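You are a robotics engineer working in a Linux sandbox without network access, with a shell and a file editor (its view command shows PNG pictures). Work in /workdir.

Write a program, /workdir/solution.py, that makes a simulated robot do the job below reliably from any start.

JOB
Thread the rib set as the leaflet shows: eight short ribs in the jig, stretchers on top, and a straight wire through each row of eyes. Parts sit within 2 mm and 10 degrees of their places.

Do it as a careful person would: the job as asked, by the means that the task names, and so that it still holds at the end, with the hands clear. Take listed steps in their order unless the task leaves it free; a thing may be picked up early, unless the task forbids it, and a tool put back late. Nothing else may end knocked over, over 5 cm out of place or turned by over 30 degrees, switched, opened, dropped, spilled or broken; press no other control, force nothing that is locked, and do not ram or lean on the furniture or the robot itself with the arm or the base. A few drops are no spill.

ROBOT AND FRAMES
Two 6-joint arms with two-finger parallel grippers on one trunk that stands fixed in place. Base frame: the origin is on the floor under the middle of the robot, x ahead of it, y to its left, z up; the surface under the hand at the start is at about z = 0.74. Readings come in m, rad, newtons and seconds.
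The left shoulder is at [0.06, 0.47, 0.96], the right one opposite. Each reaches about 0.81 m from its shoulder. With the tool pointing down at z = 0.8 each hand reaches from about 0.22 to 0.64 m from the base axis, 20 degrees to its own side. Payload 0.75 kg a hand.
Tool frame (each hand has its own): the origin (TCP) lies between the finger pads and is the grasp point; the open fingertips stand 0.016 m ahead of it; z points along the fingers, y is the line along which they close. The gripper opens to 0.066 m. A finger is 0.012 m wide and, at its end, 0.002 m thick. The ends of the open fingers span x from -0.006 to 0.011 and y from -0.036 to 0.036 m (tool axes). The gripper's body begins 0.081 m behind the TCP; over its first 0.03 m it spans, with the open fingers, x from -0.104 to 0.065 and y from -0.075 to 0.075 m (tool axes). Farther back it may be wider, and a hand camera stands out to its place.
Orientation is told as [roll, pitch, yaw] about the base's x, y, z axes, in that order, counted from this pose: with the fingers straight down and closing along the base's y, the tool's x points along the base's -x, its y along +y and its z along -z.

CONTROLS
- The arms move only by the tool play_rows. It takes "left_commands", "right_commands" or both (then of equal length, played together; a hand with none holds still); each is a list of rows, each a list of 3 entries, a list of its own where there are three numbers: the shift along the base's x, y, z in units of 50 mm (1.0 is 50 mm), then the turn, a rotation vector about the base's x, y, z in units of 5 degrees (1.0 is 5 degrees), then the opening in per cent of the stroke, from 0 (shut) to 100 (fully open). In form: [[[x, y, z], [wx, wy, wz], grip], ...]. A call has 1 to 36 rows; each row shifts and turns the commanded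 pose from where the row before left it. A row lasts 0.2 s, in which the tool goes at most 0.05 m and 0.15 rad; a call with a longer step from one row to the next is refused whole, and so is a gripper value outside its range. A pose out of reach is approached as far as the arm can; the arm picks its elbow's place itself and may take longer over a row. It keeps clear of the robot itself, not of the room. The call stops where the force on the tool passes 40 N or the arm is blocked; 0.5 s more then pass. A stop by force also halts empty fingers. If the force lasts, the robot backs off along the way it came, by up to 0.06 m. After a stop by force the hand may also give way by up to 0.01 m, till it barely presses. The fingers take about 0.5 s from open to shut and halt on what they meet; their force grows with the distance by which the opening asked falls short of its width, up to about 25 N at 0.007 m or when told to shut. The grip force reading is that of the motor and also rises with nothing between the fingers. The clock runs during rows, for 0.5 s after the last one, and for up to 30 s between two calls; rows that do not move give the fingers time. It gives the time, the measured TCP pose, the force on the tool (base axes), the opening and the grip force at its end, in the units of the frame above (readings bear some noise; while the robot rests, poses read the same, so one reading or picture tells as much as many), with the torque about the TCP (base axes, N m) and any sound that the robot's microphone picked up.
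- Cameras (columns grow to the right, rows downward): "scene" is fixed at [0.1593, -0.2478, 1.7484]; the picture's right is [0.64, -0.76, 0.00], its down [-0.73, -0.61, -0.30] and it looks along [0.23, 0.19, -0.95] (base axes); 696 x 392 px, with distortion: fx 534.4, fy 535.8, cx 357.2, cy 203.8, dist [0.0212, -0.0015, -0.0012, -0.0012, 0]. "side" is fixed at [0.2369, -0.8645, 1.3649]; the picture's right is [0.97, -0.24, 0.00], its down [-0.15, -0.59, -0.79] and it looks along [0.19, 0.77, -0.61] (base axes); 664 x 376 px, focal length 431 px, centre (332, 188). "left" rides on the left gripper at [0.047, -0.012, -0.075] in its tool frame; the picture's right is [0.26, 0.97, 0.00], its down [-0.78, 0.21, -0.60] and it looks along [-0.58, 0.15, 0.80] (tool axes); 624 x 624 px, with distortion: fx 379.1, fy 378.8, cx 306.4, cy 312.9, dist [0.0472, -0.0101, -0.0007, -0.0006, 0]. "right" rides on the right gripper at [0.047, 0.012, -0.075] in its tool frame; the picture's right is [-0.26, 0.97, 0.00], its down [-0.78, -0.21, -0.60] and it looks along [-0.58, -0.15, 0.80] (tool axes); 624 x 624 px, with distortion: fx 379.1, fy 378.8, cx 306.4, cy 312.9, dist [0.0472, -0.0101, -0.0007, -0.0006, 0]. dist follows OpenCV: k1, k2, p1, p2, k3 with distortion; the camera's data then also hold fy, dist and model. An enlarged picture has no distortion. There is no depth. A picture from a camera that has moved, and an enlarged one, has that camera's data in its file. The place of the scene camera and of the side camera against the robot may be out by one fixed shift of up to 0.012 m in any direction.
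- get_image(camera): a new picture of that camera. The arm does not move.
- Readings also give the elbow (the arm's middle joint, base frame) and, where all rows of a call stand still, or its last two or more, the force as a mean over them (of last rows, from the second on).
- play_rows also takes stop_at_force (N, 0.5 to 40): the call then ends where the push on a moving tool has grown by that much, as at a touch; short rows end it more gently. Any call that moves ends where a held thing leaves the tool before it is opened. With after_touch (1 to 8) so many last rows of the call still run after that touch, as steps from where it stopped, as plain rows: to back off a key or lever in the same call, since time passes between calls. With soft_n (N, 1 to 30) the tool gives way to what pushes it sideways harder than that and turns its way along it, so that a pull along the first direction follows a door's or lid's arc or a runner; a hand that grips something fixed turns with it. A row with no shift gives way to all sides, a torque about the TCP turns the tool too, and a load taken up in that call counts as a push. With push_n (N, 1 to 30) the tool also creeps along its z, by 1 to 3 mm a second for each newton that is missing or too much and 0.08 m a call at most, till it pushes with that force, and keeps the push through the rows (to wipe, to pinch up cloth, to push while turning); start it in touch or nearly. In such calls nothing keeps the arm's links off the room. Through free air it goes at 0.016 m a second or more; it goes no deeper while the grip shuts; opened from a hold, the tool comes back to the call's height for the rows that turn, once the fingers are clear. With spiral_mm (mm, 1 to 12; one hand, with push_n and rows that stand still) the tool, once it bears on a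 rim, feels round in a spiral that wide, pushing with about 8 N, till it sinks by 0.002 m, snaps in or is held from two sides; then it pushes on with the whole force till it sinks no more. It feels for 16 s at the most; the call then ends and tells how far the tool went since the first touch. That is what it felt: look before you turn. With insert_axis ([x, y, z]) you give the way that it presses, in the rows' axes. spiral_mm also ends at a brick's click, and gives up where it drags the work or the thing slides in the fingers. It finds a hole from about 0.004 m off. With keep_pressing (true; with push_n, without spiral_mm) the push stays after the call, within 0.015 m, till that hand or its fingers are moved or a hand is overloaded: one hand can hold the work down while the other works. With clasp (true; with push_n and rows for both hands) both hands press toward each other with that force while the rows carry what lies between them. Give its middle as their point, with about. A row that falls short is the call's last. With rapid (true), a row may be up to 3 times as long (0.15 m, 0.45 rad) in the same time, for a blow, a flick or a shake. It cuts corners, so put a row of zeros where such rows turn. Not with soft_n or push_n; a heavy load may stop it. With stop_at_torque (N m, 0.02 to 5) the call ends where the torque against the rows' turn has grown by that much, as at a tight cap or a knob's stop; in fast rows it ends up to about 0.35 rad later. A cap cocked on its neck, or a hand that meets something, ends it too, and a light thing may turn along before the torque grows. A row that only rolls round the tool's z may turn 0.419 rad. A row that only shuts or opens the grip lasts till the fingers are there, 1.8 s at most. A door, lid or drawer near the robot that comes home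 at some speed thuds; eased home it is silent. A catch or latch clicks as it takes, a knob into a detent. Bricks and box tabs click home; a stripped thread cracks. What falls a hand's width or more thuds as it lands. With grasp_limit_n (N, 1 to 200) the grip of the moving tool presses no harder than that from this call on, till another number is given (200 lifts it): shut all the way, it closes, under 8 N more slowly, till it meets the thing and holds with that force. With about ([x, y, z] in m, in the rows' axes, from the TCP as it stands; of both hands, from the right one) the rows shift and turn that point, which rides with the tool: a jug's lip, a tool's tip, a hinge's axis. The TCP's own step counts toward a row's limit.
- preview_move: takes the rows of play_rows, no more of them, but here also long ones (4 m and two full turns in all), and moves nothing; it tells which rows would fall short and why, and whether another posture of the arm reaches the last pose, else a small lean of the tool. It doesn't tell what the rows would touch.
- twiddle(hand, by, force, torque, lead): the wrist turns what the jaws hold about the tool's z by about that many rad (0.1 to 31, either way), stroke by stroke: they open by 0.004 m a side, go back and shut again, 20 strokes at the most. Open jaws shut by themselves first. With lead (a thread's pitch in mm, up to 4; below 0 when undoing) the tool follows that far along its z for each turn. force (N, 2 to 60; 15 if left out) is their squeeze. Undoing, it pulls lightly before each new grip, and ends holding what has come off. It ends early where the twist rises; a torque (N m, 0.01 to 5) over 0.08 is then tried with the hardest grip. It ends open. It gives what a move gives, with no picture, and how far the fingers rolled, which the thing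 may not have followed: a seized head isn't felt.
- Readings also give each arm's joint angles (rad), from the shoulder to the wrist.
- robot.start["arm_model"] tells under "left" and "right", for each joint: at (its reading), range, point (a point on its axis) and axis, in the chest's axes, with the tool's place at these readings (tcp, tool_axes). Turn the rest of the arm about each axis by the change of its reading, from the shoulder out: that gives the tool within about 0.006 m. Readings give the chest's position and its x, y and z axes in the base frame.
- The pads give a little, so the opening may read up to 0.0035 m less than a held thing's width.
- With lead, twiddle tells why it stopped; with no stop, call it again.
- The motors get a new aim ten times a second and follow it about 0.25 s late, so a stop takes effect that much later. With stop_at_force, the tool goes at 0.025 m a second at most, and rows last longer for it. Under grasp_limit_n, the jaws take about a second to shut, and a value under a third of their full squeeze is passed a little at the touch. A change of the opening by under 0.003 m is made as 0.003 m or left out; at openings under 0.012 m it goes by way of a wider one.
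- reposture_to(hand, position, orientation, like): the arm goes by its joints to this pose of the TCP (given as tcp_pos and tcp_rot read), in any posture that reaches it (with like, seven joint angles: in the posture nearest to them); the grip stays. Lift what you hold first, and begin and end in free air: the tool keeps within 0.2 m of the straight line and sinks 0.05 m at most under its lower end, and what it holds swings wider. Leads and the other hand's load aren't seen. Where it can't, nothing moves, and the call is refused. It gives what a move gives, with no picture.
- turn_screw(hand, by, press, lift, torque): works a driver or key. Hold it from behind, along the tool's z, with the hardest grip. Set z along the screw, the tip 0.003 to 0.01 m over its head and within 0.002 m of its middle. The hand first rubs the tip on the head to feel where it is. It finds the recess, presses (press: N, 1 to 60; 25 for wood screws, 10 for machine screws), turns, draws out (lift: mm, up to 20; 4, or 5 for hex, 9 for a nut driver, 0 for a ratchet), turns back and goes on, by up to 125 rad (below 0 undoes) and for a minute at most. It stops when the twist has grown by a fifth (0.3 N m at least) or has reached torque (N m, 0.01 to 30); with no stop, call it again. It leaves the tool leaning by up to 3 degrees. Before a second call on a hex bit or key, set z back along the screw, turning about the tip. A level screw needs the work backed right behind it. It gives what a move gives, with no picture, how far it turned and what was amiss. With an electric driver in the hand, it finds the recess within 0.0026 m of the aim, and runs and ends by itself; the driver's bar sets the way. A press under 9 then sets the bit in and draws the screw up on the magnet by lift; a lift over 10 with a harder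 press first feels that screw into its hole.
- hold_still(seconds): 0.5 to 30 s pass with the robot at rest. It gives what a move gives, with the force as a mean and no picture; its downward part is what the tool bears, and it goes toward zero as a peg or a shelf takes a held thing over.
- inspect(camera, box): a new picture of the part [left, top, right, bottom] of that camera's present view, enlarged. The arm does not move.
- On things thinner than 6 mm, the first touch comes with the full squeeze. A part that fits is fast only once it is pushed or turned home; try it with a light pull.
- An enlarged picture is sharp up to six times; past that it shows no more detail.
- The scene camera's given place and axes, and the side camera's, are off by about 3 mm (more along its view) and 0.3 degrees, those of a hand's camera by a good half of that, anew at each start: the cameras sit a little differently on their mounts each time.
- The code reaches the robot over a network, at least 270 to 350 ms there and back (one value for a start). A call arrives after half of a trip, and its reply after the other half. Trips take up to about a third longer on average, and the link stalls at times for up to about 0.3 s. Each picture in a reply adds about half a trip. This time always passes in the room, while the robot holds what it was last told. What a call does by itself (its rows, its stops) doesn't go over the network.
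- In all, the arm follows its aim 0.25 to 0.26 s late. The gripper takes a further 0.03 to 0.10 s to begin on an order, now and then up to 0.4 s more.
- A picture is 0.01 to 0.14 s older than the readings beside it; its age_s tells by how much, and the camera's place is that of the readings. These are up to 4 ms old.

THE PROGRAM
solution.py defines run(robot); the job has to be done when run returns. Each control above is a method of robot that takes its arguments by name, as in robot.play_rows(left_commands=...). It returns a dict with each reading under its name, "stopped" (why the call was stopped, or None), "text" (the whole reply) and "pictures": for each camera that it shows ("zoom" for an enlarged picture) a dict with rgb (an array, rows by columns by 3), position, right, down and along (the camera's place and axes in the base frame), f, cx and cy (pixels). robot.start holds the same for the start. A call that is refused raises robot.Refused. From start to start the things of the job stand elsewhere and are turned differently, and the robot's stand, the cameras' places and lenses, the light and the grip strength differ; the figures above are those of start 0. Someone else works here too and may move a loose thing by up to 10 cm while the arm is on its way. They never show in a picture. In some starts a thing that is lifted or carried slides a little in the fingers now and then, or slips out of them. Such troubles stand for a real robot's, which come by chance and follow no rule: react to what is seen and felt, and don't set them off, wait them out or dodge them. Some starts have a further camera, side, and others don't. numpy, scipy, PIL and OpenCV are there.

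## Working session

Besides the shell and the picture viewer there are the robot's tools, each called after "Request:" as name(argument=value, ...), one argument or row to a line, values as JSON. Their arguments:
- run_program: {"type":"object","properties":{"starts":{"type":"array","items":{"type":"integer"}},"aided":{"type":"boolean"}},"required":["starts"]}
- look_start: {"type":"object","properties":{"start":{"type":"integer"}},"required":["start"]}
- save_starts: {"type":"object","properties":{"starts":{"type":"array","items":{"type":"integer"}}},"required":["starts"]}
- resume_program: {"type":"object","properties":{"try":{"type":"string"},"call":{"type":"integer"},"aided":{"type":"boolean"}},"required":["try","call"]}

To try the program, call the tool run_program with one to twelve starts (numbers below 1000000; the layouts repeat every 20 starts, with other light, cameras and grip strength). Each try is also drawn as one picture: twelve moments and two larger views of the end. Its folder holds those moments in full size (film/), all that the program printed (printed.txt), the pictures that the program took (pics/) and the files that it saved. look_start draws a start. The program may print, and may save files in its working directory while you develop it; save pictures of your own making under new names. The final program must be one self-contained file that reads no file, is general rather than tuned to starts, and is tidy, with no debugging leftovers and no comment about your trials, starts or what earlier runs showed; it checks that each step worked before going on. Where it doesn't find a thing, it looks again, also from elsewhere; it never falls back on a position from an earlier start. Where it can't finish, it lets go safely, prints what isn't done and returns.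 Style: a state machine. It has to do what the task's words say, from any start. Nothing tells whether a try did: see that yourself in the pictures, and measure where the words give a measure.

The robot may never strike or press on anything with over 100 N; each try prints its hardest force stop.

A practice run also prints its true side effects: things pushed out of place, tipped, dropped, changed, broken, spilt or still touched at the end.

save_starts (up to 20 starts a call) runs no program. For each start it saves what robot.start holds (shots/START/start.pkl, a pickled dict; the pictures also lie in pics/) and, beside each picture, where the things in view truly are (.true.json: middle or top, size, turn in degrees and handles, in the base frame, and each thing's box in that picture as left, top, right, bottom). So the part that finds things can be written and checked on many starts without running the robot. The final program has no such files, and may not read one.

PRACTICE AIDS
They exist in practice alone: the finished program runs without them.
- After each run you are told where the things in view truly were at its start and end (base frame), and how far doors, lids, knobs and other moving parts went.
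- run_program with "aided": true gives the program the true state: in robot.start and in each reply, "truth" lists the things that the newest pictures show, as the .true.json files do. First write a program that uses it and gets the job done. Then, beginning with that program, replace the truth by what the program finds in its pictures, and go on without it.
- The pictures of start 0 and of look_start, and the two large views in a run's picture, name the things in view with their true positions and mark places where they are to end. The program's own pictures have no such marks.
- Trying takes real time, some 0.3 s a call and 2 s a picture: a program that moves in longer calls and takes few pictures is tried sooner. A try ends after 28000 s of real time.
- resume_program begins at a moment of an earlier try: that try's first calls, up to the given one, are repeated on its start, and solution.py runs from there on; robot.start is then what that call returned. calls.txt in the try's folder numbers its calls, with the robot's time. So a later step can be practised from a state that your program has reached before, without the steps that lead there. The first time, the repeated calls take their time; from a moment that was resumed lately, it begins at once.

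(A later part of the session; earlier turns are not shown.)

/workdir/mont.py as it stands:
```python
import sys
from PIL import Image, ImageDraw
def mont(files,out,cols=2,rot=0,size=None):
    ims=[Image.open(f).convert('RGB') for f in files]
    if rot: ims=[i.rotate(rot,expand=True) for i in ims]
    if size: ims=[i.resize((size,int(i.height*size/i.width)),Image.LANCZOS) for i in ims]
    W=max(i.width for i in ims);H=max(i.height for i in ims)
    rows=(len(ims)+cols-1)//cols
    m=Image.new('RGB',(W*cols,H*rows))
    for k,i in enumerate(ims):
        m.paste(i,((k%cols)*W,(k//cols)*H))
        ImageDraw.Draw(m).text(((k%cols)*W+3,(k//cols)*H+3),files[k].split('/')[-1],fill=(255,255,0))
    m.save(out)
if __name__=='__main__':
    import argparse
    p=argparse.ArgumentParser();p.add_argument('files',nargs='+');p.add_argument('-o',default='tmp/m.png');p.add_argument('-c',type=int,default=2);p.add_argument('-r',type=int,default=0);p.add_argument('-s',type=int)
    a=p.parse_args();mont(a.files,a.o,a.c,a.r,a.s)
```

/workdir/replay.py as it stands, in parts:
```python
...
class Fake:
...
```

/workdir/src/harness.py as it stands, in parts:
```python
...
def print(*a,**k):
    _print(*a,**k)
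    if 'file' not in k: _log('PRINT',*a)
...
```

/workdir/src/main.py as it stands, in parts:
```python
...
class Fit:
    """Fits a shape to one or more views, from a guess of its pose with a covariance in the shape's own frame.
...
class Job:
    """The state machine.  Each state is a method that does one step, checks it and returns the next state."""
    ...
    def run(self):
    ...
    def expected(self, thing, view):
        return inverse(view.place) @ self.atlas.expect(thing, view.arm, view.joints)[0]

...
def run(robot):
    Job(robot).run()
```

```bash
cd /workdir && for s in 0 1 2 3 4 5 6 7 8 9 10 11; do echo "=== $s"; grep TRUTH runs/010_start$s/log.txt | grep -v -E "^ +0 " | grep -v -E "short black rib|straight wire" | cut -c1-120; done; grep -h -i -E "thud|sound|heard|click" runs/010_start*/log.txt | head
```

```text
=== 0
   2   13.3     TRUTH red cloth [743. 295. 761.] None [0.]
  12   35.2     TRUTH rib set leaflet [ 742. -116.  873.] -81.0 [420. 193. 265.]
=== 1
   2   13.4     TRUTH red cloth [743. 395. 761.] None [0.]
 107  196.9     TRUTH long rib holder [410. 247. 754.] -90.0 [205. 300.  29.]
=== 2
   1    7.2     TRUTH red rosette [ 535. -775.  760.] -90.0 [38. 38.  3.]
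   2   13.8     TRUTH red cloth [843. 445. 761.] None [0.]
  14   48.1     TRUTH rib set leaflet [848. -68. 873.] -93.0 [420. 193. 265.]
=== 3
   2   14.2     TRUTH red cloth [743. 445. 761.] None [0.]
   4   21.8     TRUTH rib set leaflet [714.  33. 873.] -83.0 [420. 193. 265.]
=== 4
   2   13.1     TRUTH red cloth [743. 345. 761.] None [0.]
  17   51.9     TRUTH rib set leaflet [ 717. -170.  873.] -91.0 [420. 193. 265.]
  69  137.8     TRUTH long rib holder [410. 197. 754.] -91.0 [205. 300.  29.]
=== 5
   2   13.4     TRUTH red cloth [793. 445. 761.] None [0.]
   4   21.2     TRUTH rib set leaflet [752.  38. 873.] -87.0 [420. 193. 265.]
 149  295.2     TRUTH white tray [ 795. -415.  755.] -90.0 [230. 230.  30.]
=== 6
   2   13.3     TRUTH red cloth [793. 295. 761.] None [0.]
  28   58.4     TRUTH long rib holder [460. 147. 754.] -90.0 [205. 300.  29.]
 117  234.0     TRUTH long rib holder [460. 149. 754.] -90.0 [205. 300.  29.]
=== 7
   2    9.2     TRUTH red rosette [ 485. -775.  760.] -90.0 [38. 38.  3.]
   2    9.2     TRUTH buffer spring [ 550. -775.  762.] -90.0 [12. 12. 26.]
   6   21.9     TRUTH red cloth [793. 445. 761.] None [0.]
=== 8
   2   13.9     TRUTH red cloth [793. 445. 761.] None [0.]
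   5   28.3     TRUTH rib set leaflet [795. -25. 873.] -95.0 [420. 193. 265.]
 106  210.0     TRUTH long rib holder [460. 293. 754.] -90.0 [205. 300.  29.]
 154  297.4     TRUTH white tray [ 795. -415.  755.] -90.0 [230. 230.  30.]
 165  313.9     TRUTH wire holder [ 499. -272.  750.] -68.0 [230.  75.  21.]
=== 9
   2   13.2     TRUTH red cloth [743. 395. 761.] None [0.]
=== 10
   2   10.2     TRUTH red rosette [ 485. -825.  760.] -90.0 [38. 38.  3.]
   7   25.6     TRUTH red cloth [793. 395. 761.] None [0.]
   9   34.8     TRUTH rib set leaflet [786. -41. 873.] -99.0 [420. 193. 265.]
=== 11
   1    6.9     TRUTH wire holder [ 465. -356.  750.] -112.0 [230.  75.  21.]
   2   13.5     TRUTH red cloth [793. 345. 761.] None [0.]
  13   37.3     TRUTH rib set leaflet [ 792. -137.  873.] -92.0 [420. 193. 265.]
 135  264.3     TRUTH long rib holder [460. 193. 754.] -90.0 [205. 300.  29.]
```

```bash
cd /workdir && for s in 5 6 8 1; do echo "=== $s"; grep -E "fit RIB|STATE lay|STATE check_rib|STATE take|STATE pass|TRUTH short|not seated" runs/010_start$s/log.txt | grep -v -E "^ +0 " | awk '/STATE lay/{f=1} /STATE check/{f=0} f||/seated/' | cut -c1-120 | head -44; done
```

```text
=== 5
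  11   31.6 STATE lay_rib slot 0 [('l', -66, 5)] real 56
  12   35.5     TRUTH short black rib [460. 120. 785.] -89.0 [  4. 283.  12.]
  13   35.5   fit RIB n 69 share 0.77 weak 0.14 [-0.23 0.29 0.20 |17.8 1.9 -0.9] sd [0.18 0.22 1.09 |9.6 9.1 2.0]
  14   38.0     TRUTH short black rib [456. 113. 778.] -90.0 [  4. 283.  12.]
  15   40.5     TRUTH short black rib [456. 113. 765.] -90.0 [  4. 283.  12.]
  16   40.5   fit RIB n 69 share 0.78 weak 0.34 [-0.37 -0.19 -0.58 |10.1 6.4 -3.0] sd [0.15 0.20 1.07 |9.2 8.9 1.9]
  28   61.1 STATE lay_rib slot 1 [('l', -66, 0)] real 114
  29   65.6     TRUTH short black rib [456.  91. 787.] -90.0 [  4. 283.  12.]
  30   65.6   fit RIB n 67 share 0.70 weak 0.01 [0.43 0.20 -0.01 |25.1 1.1 -0.4] sd [0.65 0.21 1.13 |9.6 9.3 2.0]
  31   68.1     TRUTH short black rib [456.  91. 778.] -90.0 [  4. 283.  12.]
  33   71.8     TRUTH short black rib [456.  90. 765.] -90.0 [  4. 283.  12.]
  34   71.8   fit RIB n 68 share 0.45 weak 0.02 [0.07 -0.26 -0.58 |26.6 5.0 -4.6] sd [0.60 0.21 1.13 |11.1 9.5 2.1]
  46   92.4 STATE lay_rib slot 2 [('l', -66, 0)] real 174
  47   97.0     TRUTH short black rib [458.  70. 788.] -90.0 [  4. 283.  12.]
  48   97.0     TRUTH short black rib [457.  70. 786.] -90.0 [  4. 283.  12.]
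  48   97.0   fit RIB n 68 share 0.79 weak 0.32 [-1.66 0.28 0.35 |24.0 -0.1 0.1] sd [0.13 0.21 1.12 |9.5 9.4 1.9]
  49   99.4     TRUTH short black rib [459.  69. 778.] -90.0 [  4. 283.  12.]
  51  103.3     TRUTH short black rib [459.  69. 768.] -90.0 [  4. 283.  12.]
  52  103.3   fit RIB n 68 share 0.74 weak 0.34 [-0.08 0.05 0.09 |6.5 -1.3 1.7] sd [0.13 0.21 1.09 |9.3 9.2 1.9]
  53  105.3     TRUTH short black rib [456.  68. 765.] -90.0 [  4. 283.  12.]
  64  127.7 STATE lay_rib slot 3 [('l', -67, -10)] real 238
  65  136.0     TRUTH short black rib [456.  48. 802.] -90.0 [  4. 283.  12.]
  66  137.2     TRUTH short black rib [457.  47. 790.] -90.0 [  4. 283.  12.]
  67  137.2   fit RIB n 69 share 0.71 weak 0.44 [0.36 0.17 0.06 |11.7 0.7 -0.3] sd [0.21 0.21 1.13 |9.2 9.2 1.9]
  68  139.8     TRUTH short black rib [457.  47. 778.] -90.0 [  4. 283.  12.]
  69  142.2     TRUTH short black rib [456.  47. 766.] -90.0 [  4. 283.  12.]
  70  142.2   fit RIB n 69 share 0.81 weak 0.45 [-0.05 -0.19 -0.19 |-2.5 6.8 -2.4] sd [0.20 0.21 1.11 |8.8 9.1 1.9]
  82  161.7 STATE lay_rib slot 4 [('l', -66, 5)] real 303
  83  165.7     TRUTH short black rib [457.  22. 791.] -90.0 [  4. 283.  12.]
  84  165.7   fit RIB n 70 share 0.77 weak 0.29 [0.86 0.18 -0.07 |39.0 2.7 -1.9] sd [0.12 0.20 1.12 |9.4 9.3 1.9]
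  85  168.1     TRUTH short black rib [457.  24. 780.] -90.0 [  4. 283.  12.]
  86  170.7     TRUTH short black rib [456.  24. 765.] -90.0 [  4. 283.  12.]
  87  170.7   fit RIB n 70 share 0.52 weak 0.33 [-0.38 -0.27 -0.65 |29.7 7.5 -6.3] sd [0.12 0.20 1.10 |10.1 9.3 1.8]
  99  190.5 STATE lay_rib slot 5 [('l', -66, 5)] real 354
 100  194.9     TRUTH short black rib [456.   3. 786.] -90.0 [  4. 283.  12.]
 101  194.9   fit RIB n 70 share 0.67 weak 0.08 [-0.33 0.30 0.12 |27.1 1.0 -0.9] sd [0.22 0.21 1.11 |9.8 9.1 2.1]
 102  197.4     TRUTH short black rib [456.   3. 778.] -90.0 [  4. 283.  12.]
 103  199.8     TRUTH short black rib [457.   3. 765.] -90.0 [  4. 283.  12.]
 104  199.8   fit RIB n 70 share 0.78 weak 0.26 [-0.22 -0.06 -0.32 |3.3 2.3 -0.6] sd [0.15 0.20 1.07 |8.9 8.9 1.8]
 116  219.8 STATE lay_rib slot 6 [('l', -66, 15)] real 406
 117  223.9     TRUTH short black rib [456. -18. 785.] -90.0 [  4. 283.  12.]
 118  223.9   fit RIB n 73 share 0.66 weak 0.32 [1.08 0.32 -0.09 |46.7 3.7 -1.6] sd [0.24 0.21 1.06 |9.4 8.9 1.9]
 119  226.2     TRUTH short black rib [456. -21. 778.] -90.0 [  4. 283.  12.]
 120  228.6     TRUTH short black rib [457. -20. 766.] -90.0 [  4. 283.  12.]
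=== 6
  11   31.4 STATE lay_rib slot 0 [('l', -65, 20)] real 47
  12   35.0     TRUTH short black rib [455. -35. 785.] -89.0 [  4. 283.  12.]
  13   35.0   fit RIB n 74 share 0.71 weak 0.43 [0.03 0.48 0.37 |41.1 -6.2 2.6] sd [0.25 0.21 1.01 |8.9 8.3 1.9]
  14   37.2     TRUTH short black rib [456. -38. 778.] -89.0 [  4. 283.  12.]
  15   39.6     TRUTH short black rib [457. -38. 767.] -90.0 [  4. 283.  12.]
  16   39.6   fit RIB n 76 share 0.58 weak 0.37 [-0.48 -0.41 -0.83 |30.4 14.1 -7.1] sd [0.26 0.18 1.00 |8.3 8.3 1.7]
  17   41.7     TRUTH short black rib [457. -38. 765.] -90.0 [  4. 283.  12.]
  29   60.2 STATE lay_rib slot 1 [('l', -65, 35)] real 102
  30   63.9     TRUTH short black rib [453. -58. 786.] -89.0 [  4. 283.  12.]
  31   63.9   fit RIB n 83 share 0.71 weak 0.46 [-0.77 0.02 0.73 |-13.9 -6.4 2.9] sd [0.25 0.24 0.72 |6.4 6.3 2.2]
  32   66.3     TRUTH short black rib [456. -59. 777.] -90.0 [  4. 283.  12.]
  33   68.8     TRUTH short black rib [456. -59. 765.] -90.0 [  4. 283.  12.]
  34   68.8   fit RIB n 83 share 0.50 weak 0.39 [-0.81 -0.23 0.28 |-16.2 3.7 1.7] sd [0.26 0.25 0.74 |7.5 6.4 2.3]
  61  115.9 STATE lay_rib slot 2 [('r', -65, 25)] real 203
  63  125.6     TRUTH short black rib [454. -82. 792.] -90.0 [  4. 283.  12.]
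  64  125.6   fit RIB n 78 share 0.56 weak 0.25 [-1.05 -0.58 0.77 |-17.6 5.8 5.1] sd [0.37 0.23 0.90 |9.7 7.7 2.0]
  65  128.0     TRUTH short black rib [455. -82. 781.] -90.0 [  4. 283.  12.]
  66  130.5     TRUTH short black rib [456. -81. 770.] -89.0 [  4. 283.  12.]
  67  130.5   fit RIB n 79 share 0.50 weak 0.23 [-0.75 0.25 -1.21 |-36.0 18.9 8.5] sd [0.41 0.21 0.92 |9.8 7.7 1.9]
  68  132.5     TRUTH short black rib [457. -82. 765.] -90.0 [  4. 283.  12.]
  95  191.8 STATE lay_rib slot 3 [('r', -65, 25)] real 331
  97  201.4     TRUTH short black rib [ 461. -104.  783.] -90.0 [  4. 283.  12.]
  98  201.4   fit RIB n 74 share 0.68 weak 0.19 [-0.49 0.62 -1.25 |-114.3 -8.7 -6.0] sd [0.38 0.17 1.10 |8.7 9.4 1.6]
  99  203.8     TRUTH short black rib [ 461. -103.  777.] -89.0 [  4. 283.  12.]
 101  206.3     TRUTH short black rib [ 462. -105.  775.] -90.0 [  4. 283.  12.]
 102  208.8     TRUTH short black rib [ 465. -103.  769.] -89.0 [  4. 283.  12.]
 103  208.8   fit RIB n 76 share 0.56 weak 0.29 [-0.19 0.41 -0.86 |-39.8 11.3 9.4] sd [0.38 0.16 1.02 |8.5 8.6 1.6]
 107  214.6 PRINT the rib is not seated
 129  257.4 STATE lay_rib slot 4 [('r', -65, 25)] real 415
 130  262.0     TRUTH short black rib [384.  -4. 843.] 0.0 [  4. 283.  12.]
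 131  267.2     TRUTH short black rib [ 456. -126.  792.] -90.0 [  4. 283.  12.]
 132  267.2   fit RIB n 79 share 0.70 weak 0.37 [0.19 -0.61 2.74 |20.0 9.7 -0.0] sd [0.26 0.23 0.84 |8.3 7.1 2.1]
 133  269.5     TRUTH short black rib [ 455. -126.  781.] -90.0 [  4. 283.  12.]
 135  273.2     TRUTH short black rib [ 457. -125.  768.] -90.0 [  4. 283.  12.]
 136  273.2   fit RIB n 79 share 0.47 weak 0.27 [-0.31 0.17 -0.25 |12.0 12.2 1.6] sd [0.33 0.26 0.86 |10.6 7.3 2.3]
 137  275.2     TRUTH short black rib [ 457. -126.  765.] -90.0 [  4. 283.  12.]
 161  329.8 STATE lay_rib slot 5 [('r', -65, 25)] real 521
 162  334.2     TRUTH short black rib [381.  -7. 834.] 0.0 [  4. 283.  12.]
 163  339.6     TRUTH short black rib [ 457. -149.  784.] -90.0 [  4. 283.  12.]
 164  339.6   fit RIB n 76 share 0.58 weak 0.29 [0.89 0.04 -0.88 |-29.7 7.4 3.4] sd [0.37 0.22 0.96 |9.2 8.0 2.0]
 165  341.9     TRUTH short black rib [ 455. -147.  774.] -90.0 [  4. 283.  12.]
 166  344.3     TRUTH short black rib [ 456. -148.  765.] -90.0 [  4. 283.  12.]
 167  344.3   fit RIB n 75 share 0.40 weak 0.19 [-0.26 -0.27 -0.62 |-37.6 -5.7 0.2] sd [0.32 0.20 1.00 |10.6 8.2 2.0]
 179  363.7 STATE lay_rib slot 6 [('r', -65, 35)] real 584
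=== 8
  12   38.5 STATE lay_rib slot 0 [('l', -68, -15)] real 63
  13   46.6     TRUTH short black rib [486. 116. 807.] -102.0 [  4. 283.  12.]
  14   48.1     TRUTH short black rib [487. 117. 786.] -102.0 [  4. 283.  12.]
  15   48.1   fit RIB n 68 share 0.79 weak 0.11 [-0.65 0.07 0.15 |7.6 0.5 -0.1] sd [0.43 0.20 1.15 |8.7 9.4 1.8]
  16   50.6     TRUTH short black rib [492. 115. 779.] -102.0 [  4. 283.  12.]
  18   54.4     TRUTH short black rib [491. 114. 765.] -102.0 [  4. 283.  12.]
  19   54.4   fit RIB n 69 share 0.74 weak 0.44 [1.01 -0.10 -0.60 |-0.1 2.0 -2.0] sd [0.26 0.20 1.15 |9.4 9.4 1.8]
  30   76.9 STATE lay_rib slot 1 [('l', -68, -15)] real 136
  31   85.0     TRUTH short black rib [486.  93. 803.] -102.0 [  4. 283.  12.]
  32   86.2     TRUTH short black rib [486.  93. 785.] -102.0 [  4. 283.  12.]
  33   86.2   fit RIB n 69 share 0.79 weak 0.07 [-0.41 -0.02 -0.17 |9.0 0.9 -1.1] sd [0.54 0.20 1.15 |9.1 9.4 1.8]
  34   88.8     TRUTH short black rib [486.  92. 777.] -102.0 [  4. 283.  12.]
  35   91.3     TRUTH short black rib [487.  92. 765.] -102.0 [  4. 283.  12.]
  36   91.3   fit RIB n 68 share 0.56 weak 0.07 [-0.04 0.06 -0.15 |4.9 -0.8 -0.1] sd [0.54 0.20 1.17 |9.5 9.4 2.0]
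  48  111.8 STATE lay_rib slot 2 [('l', -66, 0)] real 203
  49  116.5     TRUTH short black rib [482.  74. 786.] -101.0 [  4. 283.  12.]
  50  116.5   fit RIB n 66 share 0.84 weak 0.35 [-0.50 0.29 0.26 |8.4 -0.2 0.7] sd [0.14 0.20 1.13 |9.1 9.4 1.8]
  51  119.1     TRUTH short black rib [480.  73. 773.] -101.0 [  4. 283.  12.]
  52  120.7     TRUTH short black rib [482.  71. 777.] -102.0 [  4. 283.  12.]
  53  121.9     TRUTH short black rib [483.  70. 779.] -102.0 [  4. 283.  12.]
  54  124.5     TRUTH short black rib [483.  71. 766.] -102.0 [  4. 283.  12.]
  55  124.5   fit RIB n 66 share 0.60 weak 0.33 [-0.05 -0.12 -0.30 |8.3 2.9 -1.9] sd [0.14 0.21 1.14 |9.8 9.4 2.1]
  68  146.2 STATE lay_rib slot 3 [('l', -66, 0)] real 268
  69  150.7     TRUTH short black rib [478.  48. 789.] -101.0 [  4. 283.  12.]
  70  150.7   fit RIB n 66 share 0.78 weak 0.34 [0.69 0.14 -0.06 |20.3 0.7 -0.7] sd [0.15 0.20 1.14 |9.1 9.5 1.9]
  71  153.2     TRUTH short black rib [480.  49. 778.] -101.0 [  4. 283.  12.]
  72  154.5     TRUTH short black rib [479.  49. 781.] -101.0 [  4. 283.  12.]
  73  155.7     TRUTH short black rib [476.  47. 778.] -102.0 [  4. 283.  12.]
  74  157.2     TRUTH short black rib [478.  50. 777.] -102.0 [  4. 283.  12.]
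  75  158.5     TRUTH short black rib [480.  48. 783.] -101.0 [  4. 283.  12.]
  76  161.2     TRUTH short black rib [478.  50. 765.] -101.0 [  4. 283.  12.]
  77  161.2   fit RIB n 66 share 0.55 weak 0.36 [0.02 -0.30 -0.53 |29.8 4.3 -5.3] sd [0.15 0.20 1.15 |9.6 9.6 1.9]
  89  181.2 STATE lay_rib slot 4 [('l', -66, 0)] real 337
  90  185.4     TRUTH short black rib [473.  30. 786.] -101.0 [  4. 283.  12.]
  91  185.4   fit RIB n 67 share 0.73 weak 0.02 [0.33 0.28 0.09 |16.3 -0.4 0.7] sd [0.62 0.20 1.15 |9.0 9.4 1.9]
  92  187.8     TRUTH short black rib [474.  29. 777.] -102.0 [  4. 283.  12.]
  93  190.3     TRUTH short black rib [474.  28. 767.] -102.0 [  4. 283.  12.]
  94  190.3   fit RIB n 67 share 0.66 weak 0.30 [-0.10 -0.23 -0.42 |17.2 3.0 -3.1] sd [0.17 0.20 1.15 |9.1 9.5 1.8]
  95  192.3     TRUTH short black rib [473.  28. 765.] -102.0 [  4. 283.  12.]
 106  210.0 STATE lay_rib slot 5 [('l', -66, 0)] real 386
 107  214.3     TRUTH short black rib [468.   7. 786.] -101.0 [  4. 283.  12.]
 108  214.3   fit RIB n 67 share 0.82 weak 0.32 [-0.23 0.21 0.10 |13.7 0.7 0.0] sd [0.15 0.21 1.14 |9.2 9.4 1.9]
 109  216.8     TRUTH short black rib [470.   6. 779.] -102.0 [  4. 283.  12.]
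 110  219.3     TRUTH short black rib [470.   6. 767.] -102.0 [  4. 283.  12.]
=== 1
  13   39.0 STATE lay_rib slot 0 [('l', -67, -10)] real 59
  14   47.1     TRUTH short black rib [412.  62. 812.] 90.0 [  4. 283.  12.]
  15   48.7     TRUTH short black rib [412.  61. 785.] 90.0 [  4. 283.  12.]
  16   48.7   fit RIB n 67 share 0.67 weak 0.01 [0.20 0.06 -0.41 |81.9 0.1 -1.8] sd [0.78 0.18 1.21 |8.9 9.8 1.7]
  17   50.9     TRUTH short black rib [413.  64. 778.] 90.0 [  4. 283.  12.]
  19   54.6     TRUTH short black rib [414.  61. 769.] 89.0 [  4. 283.  12.]
  20   54.6   fit RIB n 68 share 0.73 weak 0.01 [0.05 -0.22 -0.38 |1.9 4.2 -3.0] sd [0.88 0.19 1.16 |8.6 9.5 1.7]
  24   60.8 PRINT the rib is not seated
  33   76.2 STATE lay_rib slot 1 [('l', -66, 0)] real 129
  34   80.5     TRUTH short black rib [406.  40. 787.] -90.0 [  4. 283.  12.]
  35   80.5   fit RIB n 66 share 0.77 weak 0.37 [-0.05 0.01 -0.29 |26.2 1.9 -1.7] sd [0.14 0.19 1.15 |9.0 9.5 1.8]
  36   82.8     TRUTH short black rib [405.  40. 776.] -90.0 [  4. 283.  12.]
  37   84.0     TRUTH short black rib [408.  41. 780.] -90.0 [  4. 283.  12.]
  38   86.5     TRUTH short black rib [407.  40. 765.] -90.0 [  4. 283.  12.]
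  39   86.5   fit RIB n 66 share 0.60 weak 0.40 [-0.01 -0.31 -0.49 |23.7 4.9 -5.2] sd [0.14 0.19 1.15 |9.4 9.5 1.9]
  52  107.1 STATE lay_rib slot 2 [('l', -66, 0)] real 187
  53  111.2     TRUTH short black rib [407.  18. 788.] -90.0 [  4. 283.  12.]
  54  111.2   fit RIB n 66 share 0.80 weak 0.34 [0.34 0.19 -0.11 |24.5 0.9 -0.7] sd [0.15 0.20 1.15 |8.8 9.5 1.8]
  55  113.5     TRUTH short black rib [406.  18. 777.] -90.0 [  4. 283.  12.]
  57  116.0     TRUTH short black rib [407.  19. 779.] -90.0 [  4. 283.  12.]
  58  118.4     TRUTH short black rib [407.  18. 765.] -90.0 [  4. 283.  12.]
  59  118.4   fit RIB n 66 share 0.75 weak 0.37 [0.03 -0.04 -0.25 |8.1 0.9 -0.8] sd [0.14 0.19 1.14 |8.9 9.4 1.8]
  71  137.9 STATE lay_rib slot 3 [('l', -66, 5)] real 245
  72  141.9     TRUTH short black rib [406.  -4. 789.] -90.0 [  4. 283.  12.]
  73  141.9   fit RIB n 69 share 0.82 weak 0.25 [-0.99 0.30 0.26 |21.5 -0.2 0.2] sd [0.14 0.20 1.13 |9.0 9.4 1.8]
  74  144.3     TRUTH short black rib [407.  -3. 778.] -90.0 [  4. 283.  12.]
  76  147.9     TRUTH short black rib [406.  -3. 766.] -90.0 [  4. 283.  12.]
  77  147.9   fit RIB n 67 share 0.85 weak 0.35 [-0.67 -0.18 -0.45 |10.8 4.7 -3.3] sd [0.16 0.19 1.11 |8.7 9.2 1.7]
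  90  169.0 STATE lay_rib slot 4 [('l', -66, 5)] real 297
  91  173.1     TRUTH short black rib [405. -25. 787.] -90.0 [  4. 283.  12.]
  92  173.1   fit RIB n 68 share 0.81 weak 0.32 [-0.50 0.22 0.02 |24.9 0.2 -0.2] sd [0.12 0.20 1.14 |9.1 9.4 1.8]
  93  175.4     TRUTH short black rib [407. -26. 779.] -90.0 [  4. 283.  12.]
  94  177.9     TRUTH short black rib [407. -26. 765.] -90.0 [  4. 283.  12.]
  95  177.9   fit RIB n 69 share 0.57 weak 0.35 [-0.51 -0.32 -0.64 |29.4 4.5 -5.8] sd [0.12 0.19 1.13 |9.4 9.4 1.8]
 107  196.9 STATE lay_rib slot 5 [('l', -66, 15)] real 342
 108  200.8     TRUTH short black rib [405. -49. 787.] -90.0 [  4. 283.  12.]
 109  200.8   fit RIB n 70 share 0.75 weak 0.19 [-0.16 0.26 -0.19 |40.0 1.3 -1.0] sd [0.32 0.19 1.11 |9.2 9.2 1.8]
 110  203.1     TRUTH short black rib [406. -48. 779.] -90.0 [  4. 283.  12.]
 111  205.6     TRUTH short black rib [409. -48. 769.] -90.0 [  4. 283.  12.]
 112  205.6   fit RIB n 71 share 0.75 weak 0.25 [-0.44 -0.21 -0.35 |16.9 8.8 -4.6] sd [0.27 0.18 1.06 |8.8 8.9 1.7]
 113  207.5     TRUTH short black rib [406. -48. 765.] -90.0 [  4. 283.  12.]
 126  232.1 STATE lay_rib slot 6 [('l', -65, 20)] real 388
 127  240.2     TRUTH short black rib [415. -64. 837.] -98.0 [  4. 283.  12.]
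 128  242.7     TRUTH short black rib [406. -70. 788.] -90.0 [  4. 283.  12.]
```

```bash
cd /workdir && grep -E "TRUTH (wire holder|straight|threading|long rib)" runs/010_start8/log.txt | head -20 | cut -c1-120; echo; sed -n '/STATE take_wire/,/STATE feed_wire/p' runs/010_start8/log.txt | head -40 | cut -c1-170; for s in 0 1 2 3 4 5 6 7 8 9 10 11; do grep -E "TRUTH (wire holder)" runs/010_start$s/log.txt | cut -c1-120; done
```

```text
   0    0.0     TRUTH threading jig [479.  38. 756.] -102.0 [210. 320.  32.]
   0    0.0     TRUTH straight wire [ 519. -264.  759.] -68.0 [220.   1.   1.]
   0    0.0     TRUTH straight wire [ 486. -277.  759.] -68.0 [220.   1.   1.]
   0    0.0     TRUTH long rib holder [460. 295. 754.] -90.0 [205. 300.  29.]
   0    0.0     TRUTH wire holder [ 503. -270.  750.] -68.0 [230.  75.  21.]
 106  210.0     TRUTH long rib holder [460. 293. 754.] -90.0 [205. 300.  29.]
 165  313.9     TRUTH straight wire [ 518. -265.  774.] -68.0 [220.   1.   1.]
 165  313.9     TRUTH straight wire [ 483. -278.  759.] -68.0 [220.   1.   1.]
 165  313.9     TRUTH wire holder [ 499. -272.  750.] -68.0 [230.  75.  21.]
 166  318.3     TRUTH straight wire [593. -83. 783.] -102.0 [220.   1.   1.]
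 168  322.3     TRUTH straight wire [ 574. -182.  773.] -102.0 [220.   1.   1.]
 170  324.2     TRUTH straight wire [ 572. -182.  772.] -102.0 [220.   1.   1.]
 171  326.0     TRUTH straight wire [ 572. -181.  764.] -102.0 [220.   1.   1.]
 172  327.9     TRUTH straight wire [ 574. -174.  765.] -102.0 [220.   1.   1.]
 173  330.2     TRUTH straight wire [ 577. -161.  765.] -101.0 [220.   1.   1.]
 174  332.9     TRUTH straight wire [ 581. -138.  764.] -101.0 [220.   1.   1.]
 175  335.6     TRUTH straight wire [ 586. -116.  764.] -101.0 [220.   1.   1.]
 176  338.3     TRUTH straight wire [590. -96. 765.] -102.0 [220.   1.   1.]
 177  341.0     TRUTH straight wire [594. -74. 765.] -101.0 [220.   1.   1.]
 178  342.3     TRUTH straight wire [594. -74. 762.] -101.0 [220.   1.   1.]

 152  287.7 STATE take_wire slot 7 [('l', -66, 10)] real 493
 153  293.4   rows l 20 w 65.6 ff 0.0 F [3.4, -0.6, 0.2] 
 153  293.4   travel l at [291. 472. 959.] miss [-1.10 1.50 1.30 |-0.0 5.0 2.0] q [ 0.01 -0.36  2.28  0.    1.22  0.01]
 154  297.4     TRUTH white tray [ 795. -415.  755.] -90.0 [230. 230.  30.]
 154  297.4   rows r 15 w 66.0 ff 0.0 F [-4.1, -0.3, 0.5] 
 154  297.4   travel r at [ 464. -283.  895.] miss [0.34 -2.92 1.20 |1.2 1.2 0.0] q [0.19 0.3  1.87 0.76 0.9  0.77]
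 155  297.4   fit 11 n 185 share 0.92 weak 0.82 [8.20 -0.70 4.54 |18.5 -3.5 -11.9] sd [0.08 0.06 0.15 |4.3 2.3 0.9]
 155  297.4   sight wire holder ok
 155  297.4   fit wire n 215 share 0.96 weak 0.92 [-0.01 0.04 0.01 |0.0 -0.3 0.8] sd [1.50 0.13 0.39 |40.0 2.9 1.1]
 155  297.4   part wire [-110.01   17.95   17.88  109.99   18.13   17.94] roll -0.0
 155  297.4   wire_end 1 1.25
 155  297.4   END True [ 1.24 18.04 17.91]
 155  297.4   fit wire n 215 share 0.99 weak 0.99 [0.00 0.03 0.00 |0.0 -0.1 0.3] sd [1.50 0.08 0.40 |40.0 3.0 0.7]
 155  297.4   part wire [-110.    -18.     17.9   110.    -17.94   17.91] roll -0.0
 155  297.4   wire_end 1 1.0
 155  297.4   END True [  1.   -17.97  17.9 ]
 156  300.9   rows r 7 w 66.0 ff 0.0 F [-5.5, -1.1, 0.3] 
 156  300.9   travel r at [ 535. -306.  820.] miss [0.16 -0.69 0.56 |-1.2 3.1 3.1] q [0.2  0.71 1.34 0.37 1.16 1.19]
 157  300.9   fit 11 n 175 share 0.96 weak 0.90 [-0.91 1.36 1.85 |2.6 7.7 -2.3] sd [0.08 0.05 0.18 |3.8 1.8 0.8]
 157  300.9   sight wire holder ok
 157  300.9   fit wire n 146 share 0.99 weak 0.98 [0.00 -0.22 0.01 |-0.0 -0.1 -0.9] sd [1.50 0.04 0.40 |40.0 3.0 0.6]
 157  300.9   part wire [-108.76   17.83   17.89  111.24   17.81   17.96] roll 0.0
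 158  302.8   rows r 1 w 15.1 ff 0.0 F [-5.9, -1.5, 0.7] 
 159  305.6   rows r 10 w 15.1 ff 0.1 F [0.1, 0.0, 2.0] 
 159  305.6   move r at [ 528. -290.  769.] miss [-0.62 -2.24 1.48 |5.5 -1.0 3.1] q [0.24 0.8  1.37 0.39 1.04 1.17]
 160  307.0   rows r 2 w 15.1 ff 0.1 F [-3.0, -0.7, -0.3] 
 160  307.0   move r at [ 532. -288.  773.] miss [0.62 1.97 -2.50 |-0.2 -0.8 -3.5] q [0.24 0.8  1.35 0.39 1.05 1.18]
 161  308.4   rows r 3 w 15.1 ff 0.0 F [1.8, 0.6, 0.2] 
 161  308.4   move r at [ 530. -288.  772.] miss [0.71 0.87 -1.02 |0.5 3.1 0.4] q [0.24 0.8  1.36 0.4  1.05 1.17]
 162  308.4   fit 11 n 131 share 0.91 weak 0.74 [0.25 -0.22 -0.67 |-0.9 2.9 -1.9] sd [0.12 0.04 0.12 |3.3 1.1 1.0]
 162  308.4   sight wire holder ok
 162  308.4   fit wire n 147 share 0.93 weak 0.93 [-0.01 0.11 -0.01 |0.0 0.1 0.5] sd [1.50 0.06 0.40 |40.0 3.0 0.6]
 162  308.4   part wire [-108.77   17.89   17.88  111.23   17.97   17.94] roll 0.0
 163  310.3   rows r 2 w 15.1 ff 0.0 F [2.1, 0.4, -0.5] 
 163  310.3   move r at [ 529. -289.  770.] miss [0.55 -1.01 0.09 |5.0 1.5 -7.0] q [0.23 0.8  1.37 0.4  1.05 1.16]
 164  311.9   rows r 1 w 0.2 ff 11.5 F [1.5, 1.7, 0.3] 
 165  313.9     TRUTH straight wire [ 518. -265.  774.] -68.0 [220.   1.   1.]
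 165  313.9     TRUTH straight wire [ 483. -278.  759.] -68.0 [220.   1.   1.]
 165  313.9     TRUTH wire holder [ 499. -272.  750.] -68.0 [230.  75.  21.]
 165  313.9   rows r 5 w 0.2 ff 11.5 F [0.6, 0.2, -1.5] 
   0    0.0     TRUTH wire holder [ 384. -399.  750.] -110.0 [230.  75.  21.]
   0    0.0     TRUTH wire holder [ 415. -330.  750.] -74.0 [230.  75.  21.]
   0    0.0     TRUTH wire holder [ 549. -261.  750.] -72.0 [230.  75.  21.]
   0    0.0     TRUTH wire holder [ 407. -244.  750.] -114.0 [230.  75.  21.]
   0    0.0     TRUTH wire holder [ 407. -334.  750.] -96.0 [230.  75.  21.]
   0    0.0     TRUTH wire holder [ 448. -236.  750.] -76.0 [230.  75.  21.]
   0    0.0     TRUTH wire holder [ 439. -377.  750.] -92.0 [230.  75.  21.]
   0    0.0     TRUTH wire holder [ 465. -258.  750.] -87.0 [230.  75.  21.]
   0    0.0     TRUTH wire holder [ 503. -270.  750.] -68.0 [230.  75.  21.]
 165  313.9     TRUTH wire holder [ 499. -272.  750.] -68.0 [230.  75.  21.]
   0    0.0     TRUTH wire holder [ 431. -325.  750.] -91.0 [230.  75.  21.]
   0    0.0     TRUTH wire holder [ 470. -328.  750.] -111.0 [230.  75.  21.]
   1    6.9     TRUTH wire holder [ 465. -356.  750.] -112.0 [230.  75.  21.]
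```

```bash
cd /workdir && sed -n '/^  68 /,/^ 107 /p' runs/010_start6/log.txt | cut -c1-175 | grep -v "rows "
```

```text
  68  132.5     TRUTH short black rib [457. -82. 765.] -90.0 [  4. 283.  12.]
  69  134.2   move r at [391. -83. 784.] miss [1.60 -1.45 1.72 |6.0 5.7 4.9] q [ 0.99  0.65  1.63 -0.55  0.67  1.45]
  69  134.2 STATE check_rib slot 2 [('r', -65, 25)] real 241
  70  136.2   travel r at [382. -83. 842.] miss [-0.17 -0.32 0.72 |1.3 1.1 3.4] q [ 1.01  0.53  1.63 -0.47  0.8   1.35]
  71  136.2   fit 98 n 290 share 0.73 weak 0.59 [0.57 0.80 -0.08 |3.0 -1.6 2.7] sd [0.07 0.04 0.09 |1.1 0.6 0.5]
  71  136.2   sight jig ok
  71  136.2   fit RIB n 84 share 0.92 weak 0.81 [0.20 0.05 0.09 |-49.7 0.3 -0.0] sd [0.98 0.08 0.80 |12.0 9.9 1.1]
  71  136.2   part rib [-114.8    33.06   21.58  135.2    33.05   21.5 ] roll -2.8
  71  136.2 STATE choose slot 2 [('r', -65, 25)] real 246
  71  136.2 STATE take_rib slot 3 [('l', 76, -15), ('r', -65, 25)] real 246
  72  141.2   travel r at [ 290. -468.  960.] miss [0.20 1.70 0.20 |4.0 -4.0 -2.0] q [ 0.01 -0.37  2.29 -0.    1.22  0.01]
  73  148.5   travel l at [368. 110. 823.] miss [0.27 -0.45 0.95 |-8.4 2.6 -0.3] q [-0.94  0.5   1.71  0.25  0.77  2.02]
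  74  148.5   fit 53 n 167 share 0.79 weak 0.51 [-0.28 -0.01 0.34 |-0.8 -2.6 -3.9] sd [0.09 0.13 0.40 |2.7 1.6 0.8]
  74  148.5   sight rib holder ok
  74  148.5   fit RIB n 91 share 0.90 weak 0.85 [-0.01 -0.32 -0.02 |0.7 0.1 -0.8] sd [0.47 0.07 0.39 |35.1 3.0 1.0]
  74  148.5   part rib [ 115.01  -35.78   20.69 -134.99  -35.57   20.67] roll 0.0
  76  153.5   move l at [382. 110. 770.] miss [-0.17 1.62 0.30 |-5.8 -0.8 2.0] q [-0.91  0.63  1.68  0.28  0.66  2.  ]
  77  153.5   fit 53 n 73 share 0.88 weak 0.54 [-0.31 -0.02 -0.17 |-0.2 0.7 1.4] sd [0.16 0.23 0.48 |2.8 1.7 1.9]
  77  153.5   sight rib holder ok
  77  153.5   fit RIB n 126 share 0.86 weak 0.79 [0.63 -0.04 -0.14 |52.1 0.4 0.8] sd [0.58 0.05 0.38 |26.3 2.9 0.6]
  77  153.5   part rib [ 114.38  -35.64   20.59 -135.62  -35.63   20.48] roll 3.0
  78  155.5   move l at [384. 111. 771.] miss [2.06 0.88 0.15 |-3.0 5.0 -0.2] q [-0.9   0.61  1.72  0.27  0.59  2.01]
  79  156.8   move l at [381. 112. 771.] miss [-0.01 0.53 -0.21 |-5.7 0.4 6.1] q [-0.9   0.61  1.73  0.26  0.59  2.02]
  81  159.9     TRUTH short black rib [464. 111. 780.] 89.0 [  4. 283.  12.]
  81  159.9   move l at [382. 112. 786.] miss [0.55 0.47 -0.54 |-4.7 2.7 3.2] q [-0.9   0.57  1.73  0.25  0.62  2.04]
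  81  159.9 STATE pass_rib slot 3 [('l', 76, -15), ('r', -65, 25)] real 279
  82  168.0     TRUTH short black rib [316.  73. 924.] -82.0 [  4. 283.  12.]
  83  172.5     TRUTH short black rib [383.  -7. 831.] 0.0 [  4. 283.  12.]
  83  172.5   travel l at [384.  71. 846.] miss [-0.47 -0.67 1.62 |-3.4 -1.2 -2.8] q [-0.81  0.56  1.53 -0.28  0.86 -2.24]
  84  177.0   travel r at [384. -88. 894.] miss [-0.25 0.33 0.38 |-0.3 0.0 5.7] q [ 0.73  0.4   1.66  0.48  0.82 -1.08]
  85  177.0   fit 98 n 208 share 0.85 weak 0.76 [-0.29 -0.15 0.08 |0.0 0.6 -1.1] sd [0.08 0.19 0.33 |1.9 1.2 0.9]
  85  177.0   sight jig ok
  85  177.0   fit RIB n 101 share 0.69 weak 0.03 [-3.55 0.35 -4.58 |-42.2 -8.8 -8.2] sd [1.46 0.10 1.06 |12.7 13.5 1.2]
  85  177.0   part rib [-78.35  -6.55  87.46 -76.78 243.43  90.01] roll -2.2
  86  178.9     TRUTH short black rib [383.  -6. 829.] 0.0 [  4. 283.  12.]
  87  181.7   move r at [382. -73. 843.] miss [1.61 1.18 0.21 |-3.6 2.7 0.3] q [ 0.77  0.5   1.7   0.51  0.65 -1.12]
  88  183.0   move r at [382. -72. 843.] miss [0.17 1.02 0.05 |-5.7 0.7 2.1] q [ 0.77  0.5   1.69  0.51  0.65 -1.12]
  89  183.0   fit 98 n 273 share 0.87 weak 0.79 [-0.09 -0.46 -0.16 |-0.7 0.4 -0.3] sd [0.06 0.18 0.27 |1.5 1.0 0.9]
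  89  183.0   sight jig ok
  89  183.0   fit RIB n 130 share 0.66 weak 0.20 [-1.18 0.31 -1.27 |-85.7 -7.5 -11.0] sd [0.42 0.07 0.40 |8.3 5.1 0.8]
  89  183.0   part rib [-79.81  -7.69  85.21 -75.65 242.23  89.85] roll -7.1
  90  185.1   move r at [382. -73. 842.] miss [-1.40 -0.88 -0.35 |1.7 -7.6 2.4] q [ 0.8   0.47  1.76  0.48  0.52 -1.11]
  91  186.4   move r at [379. -74. 841.] miss [0.63 2.04 -0.30 |-8.2 1.1 -0.5] q [ 0.8   0.47  1.76  0.48  0.53 -1.11]
  92  187.6   move r at [382. -74. 841.] miss [0.48 -0.32 0.18 |0.6 5.8 4.4] q [ 0.8   0.47  1.76  0.46  0.53 -1.08]
  93  188.9     TRUTH short black rib [382.  -6. 827.] 0.0 [  4. 283.  12.]
  95  191.8   move l at [383.  82. 884.] miss [2.28 -0.78 -2.21 |4.0 12.0 0.3] q [-0.79  0.47  1.53 -0.28  0.94 -2.24]
  95  191.8 STATE lay_rib slot 3 [('r', -65, 25)] real 331
  96  196.2   travel l at [290. 470. 960.] miss [0.10 0.20 0.50 |-5.0 -2.0 -2.0] q [-0.   -0.37  2.29  0.01  1.22 -0.01]
  97  201.4     TRUTH short black rib [ 461. -104.  783.] -90.0 [  4. 283.  12.]
  97  201.4   travel r at [ 391. -104.  794.] miss [0.37 -0.10 0.25 |0.3 1.2 -0.9] q [ 0.96  0.59  1.71 -0.54  0.65  1.41]
  98  201.4   fit RIB n 74 share 0.68 weak 0.19 [-0.49 0.62 -1.25 |-114.3 -8.7 -6.0] sd [0.38 0.17 1.10 |8.7 9.4 1.6]
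  98  201.4   load in jig [-115.73   12.11   40.84  134.26   10.92   42.8 ] roll -6.6
  98  201.4   fit 98 n 233 share 0.82 weak 0.75 [0.15 -0.17 0.08 |-0.7 0.2 -0.2] sd [0.06 0.08 0.19 |1.0 1.7 0.6]
  98  201.4   sight jig ok
  99  203.8     TRUTH short black rib [ 461. -103.  777.] -89.0 [  4. 283.  12.]
  99  203.8   move r at [ 391. -106.  789.] miss [1.07 1.02 -1.21 |-3.8 -3.1 -1.8] q [ 0.93  0.56  1.8  -0.55  0.48  1.44]
 100  205.0   move r at [ 391. -106.  788.] miss [1.51 0.64 -0.91 |-4.4 2.4 -4.6] q [ 0.93  0.56  1.8  -0.54  0.48  1.43]
 101  206.3     TRUTH short black rib [ 462. -105.  775.] -90.0 [  4. 283.  12.]
 101  206.3   move r at [ 392. -107.  787.] miss [0.82 -0.20 0.57 |1.1 0.1 3.4] q [ 0.93  0.56  1.8  -0.55  0.49  1.44]
 102  208.8     TRUTH short black rib [ 465. -103.  769.] -89.0 [  4. 283.  12.]
 102  208.8   move r at [ 395. -106.  783.] miss [-5.33 2.37 -5.90 |-4.2 -12.9 1.6] q [ 0.93  0.58  1.79 -0.59  0.47  1.48]
 103  208.8   fit RIB n 76 share 0.56 weak 0.29 [-0.19 0.41 -0.86 |-39.8 11.3 9.4] sd [0.38 0.16 1.02 |8.5 8.6 1.6]
 103  208.8   load in jig [-112.37   11.67   28.82  137.63   13.46   29.26] roll -2.0
 103  208.8   fit 98 n 268 share 0.81 weak 0.72 [0.24 -0.00 -0.49 |-1.0 1.3 -1.6] sd [0.06 0.08 0.20 |1.0 1.7 0.6]
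 103  208.8   sight jig ok
 105  212.3   move r at [ 394. -107.  790.] miss [-0.16 -0.55 0.42 |2.8 -0.3 1.8] q [ 0.93  0.56  1.79 -0.55  0.49  1.44]
 105  212.3 STATE check_rib slot 3 [('r', -65, 25)] real 363
 106  214.6   travel r at [ 383. -105.  843.] miss [-0.96 -1.38 0.55 |-1.0 -0.0 3.9] q [ 0.98  0.47  1.72 -0.49  0.75  1.35]
 107  214.6   fit 98 n 302 share 0.74 weak 0.60 [-0.01 -0.11 -0.44 |2.7 -0.9 2.1] sd [0.05 0.05 0.06 |0.7 0.5 0.5]
```

```bash
cd /workdir && python3 mont.py runs/010_start6/o0085_r.jpg runs/010_start6/o0089_r.jpg runs/010_start6/o0098_r.jpg runs/010_start6/o0107_r.jpg runs/010_start5/o0013_l.jpg runs/010_start5/o0030_l.jpg -c 3 -s 624 -o tmp/m.png
```

```text
(no output)
```

View /workdir/tmp/m.png

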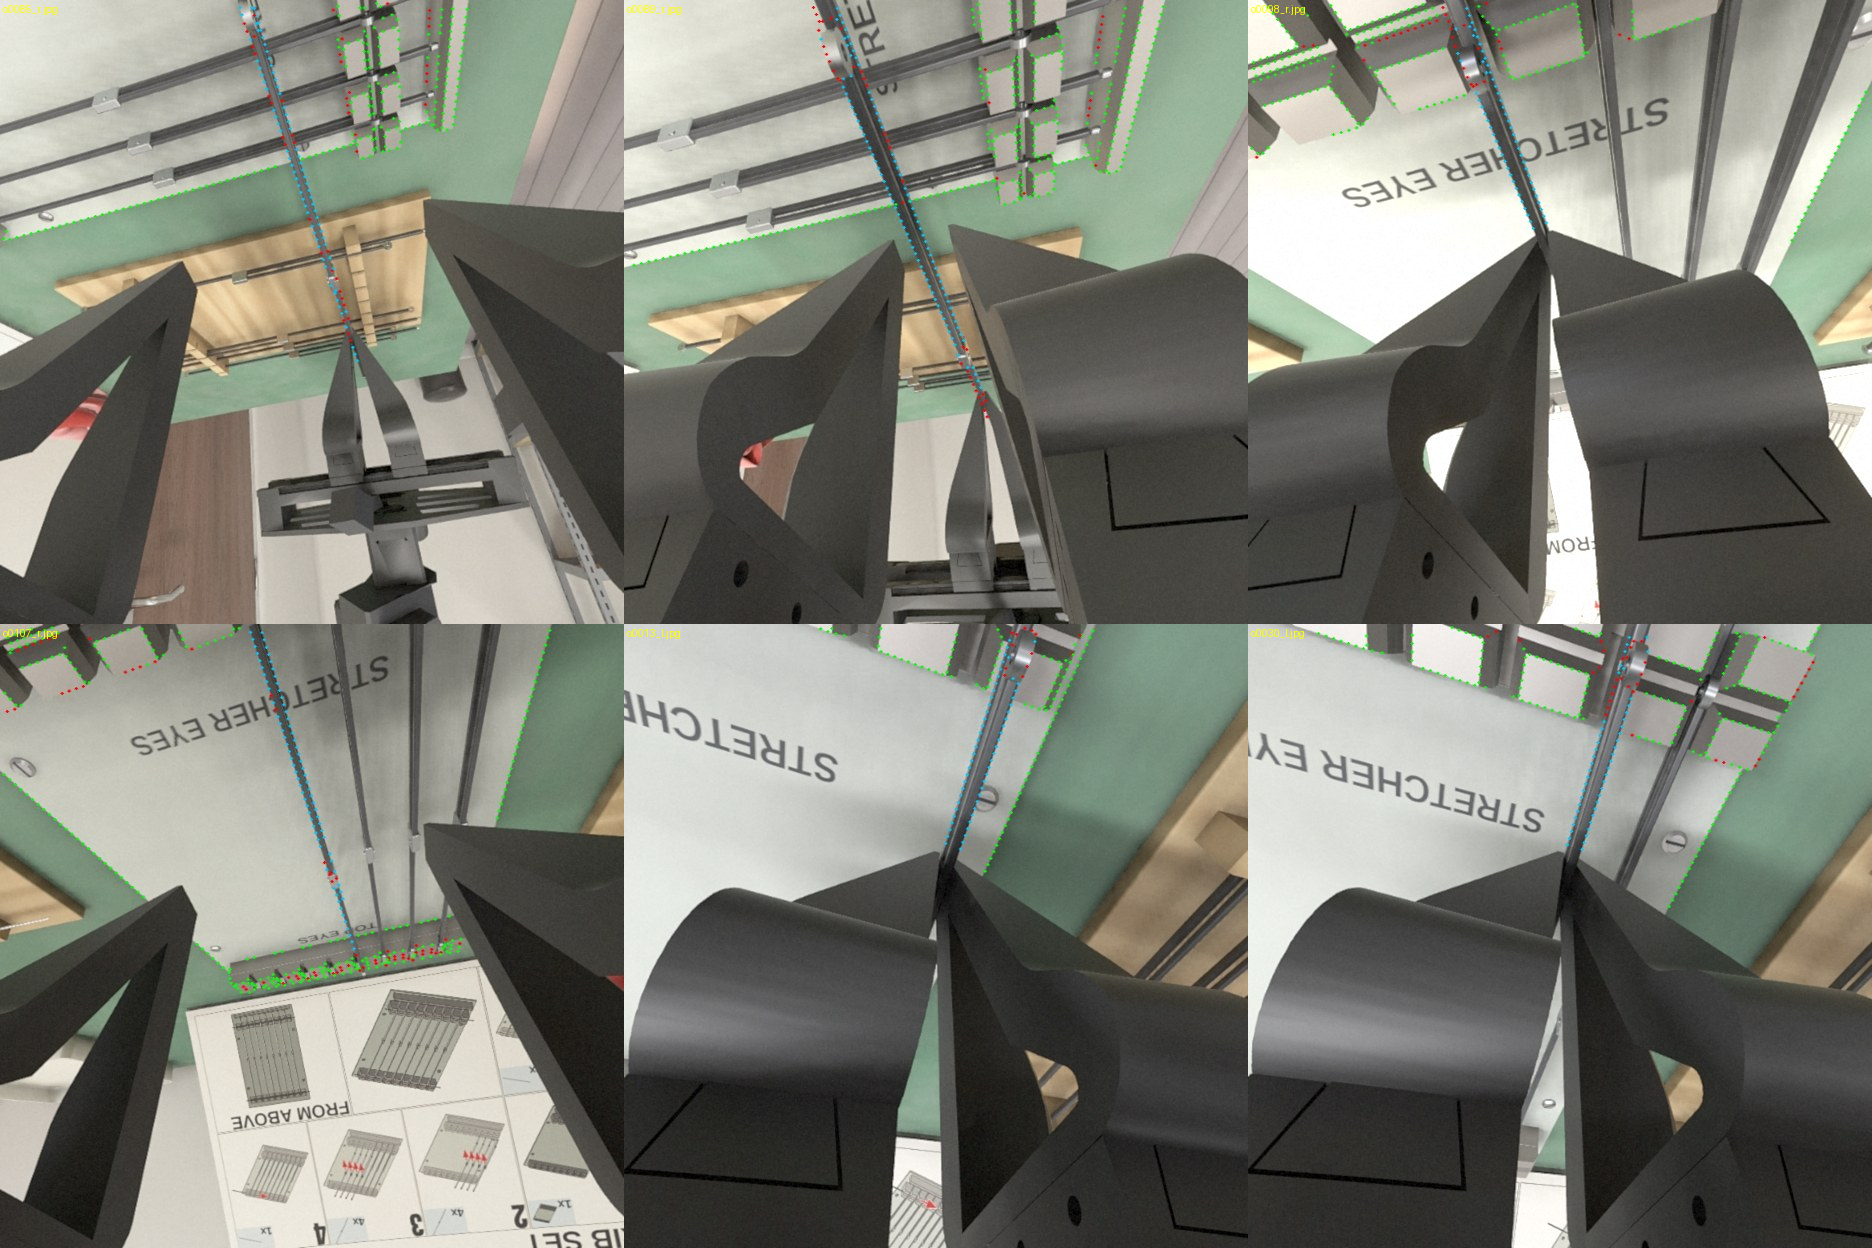

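```bash
cd /workdir && cp src/main.py tmp/main010.py && cat > tmp/collect.py <<'EOF'
import sys; sys.path.insert(0,'/workdir'); sys.path.insert(0,'/workdir/tmp')
from replay import *
import main010 as m, inspect, pickle
out=[]
def go(run):
    rob=Fake(run); job=m.Job(rob); recs=[]
    init=m.Fit.__init__
    def f(self,shape,sights,guess,cov,others=(),kind=m.Edges):
        init(self,shape,sights,guess,cov,others,kind)
        if shape is m.RIB:
            st=[x.function for x in inspect.stack()[1:6]]
            v,frame=sights[0]
            tr=[(np.array(x['centre'])*1e3,x.get('yaw')) for x in (rob.calls[rob.n-1][2].get('truth') or []) if x['name']=='short black rib']
            recs.append(dict(run=run,n=rob.n,pic=rob.picof[rob.n],st=st,frame=frame,guess=guess,cov=cov,pose=self.pose,share=self.share,weak=self.weakest,place=v.place,mount=v.arm.mount,width=v.arm.width,arm=v.arm.name,thing=job.part.thing.name,slot=job.slot,truth=tr,jig=job.expected(job.jig,v)))
    m.Fit.__init__=f
    try: job.run()
    except End: pass
    m.Fit.__init__=init
    pickle.dump(recs,open(f'/workdir/tmp/ribs_{run}.pkl','wb')); print(run,rob.n,len(rob.calls),len(recs),flush=True)
for s in sys.argv[1:]: go('010_start'+s)
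EOF
(python3 tmp/collect.py 0 4 6 8 2 & python3 tmp/collect.py 1 5 10 11 3; wait) 2>&1 | tail -30
```

```text
rib not seen in hand
010_start0 96 96 23
the rib is not seated
the left arm has no way to its goal
010_start1 146 146 37
the rib is not where it was
010_start4 152 152 36
010_start5 236 236 40
the rib is not seated
the rib is not where it was
010_start6 209 209 47
the rib is not where it was
010_start10 109 109 27
010_start8 251 251 40
the rib is not where it was
010_start11 176 176 43
the left arm has no way to its goal
010_start2 31 31 7
the left arm has no way to its goal
010_start3 25 25 7
```

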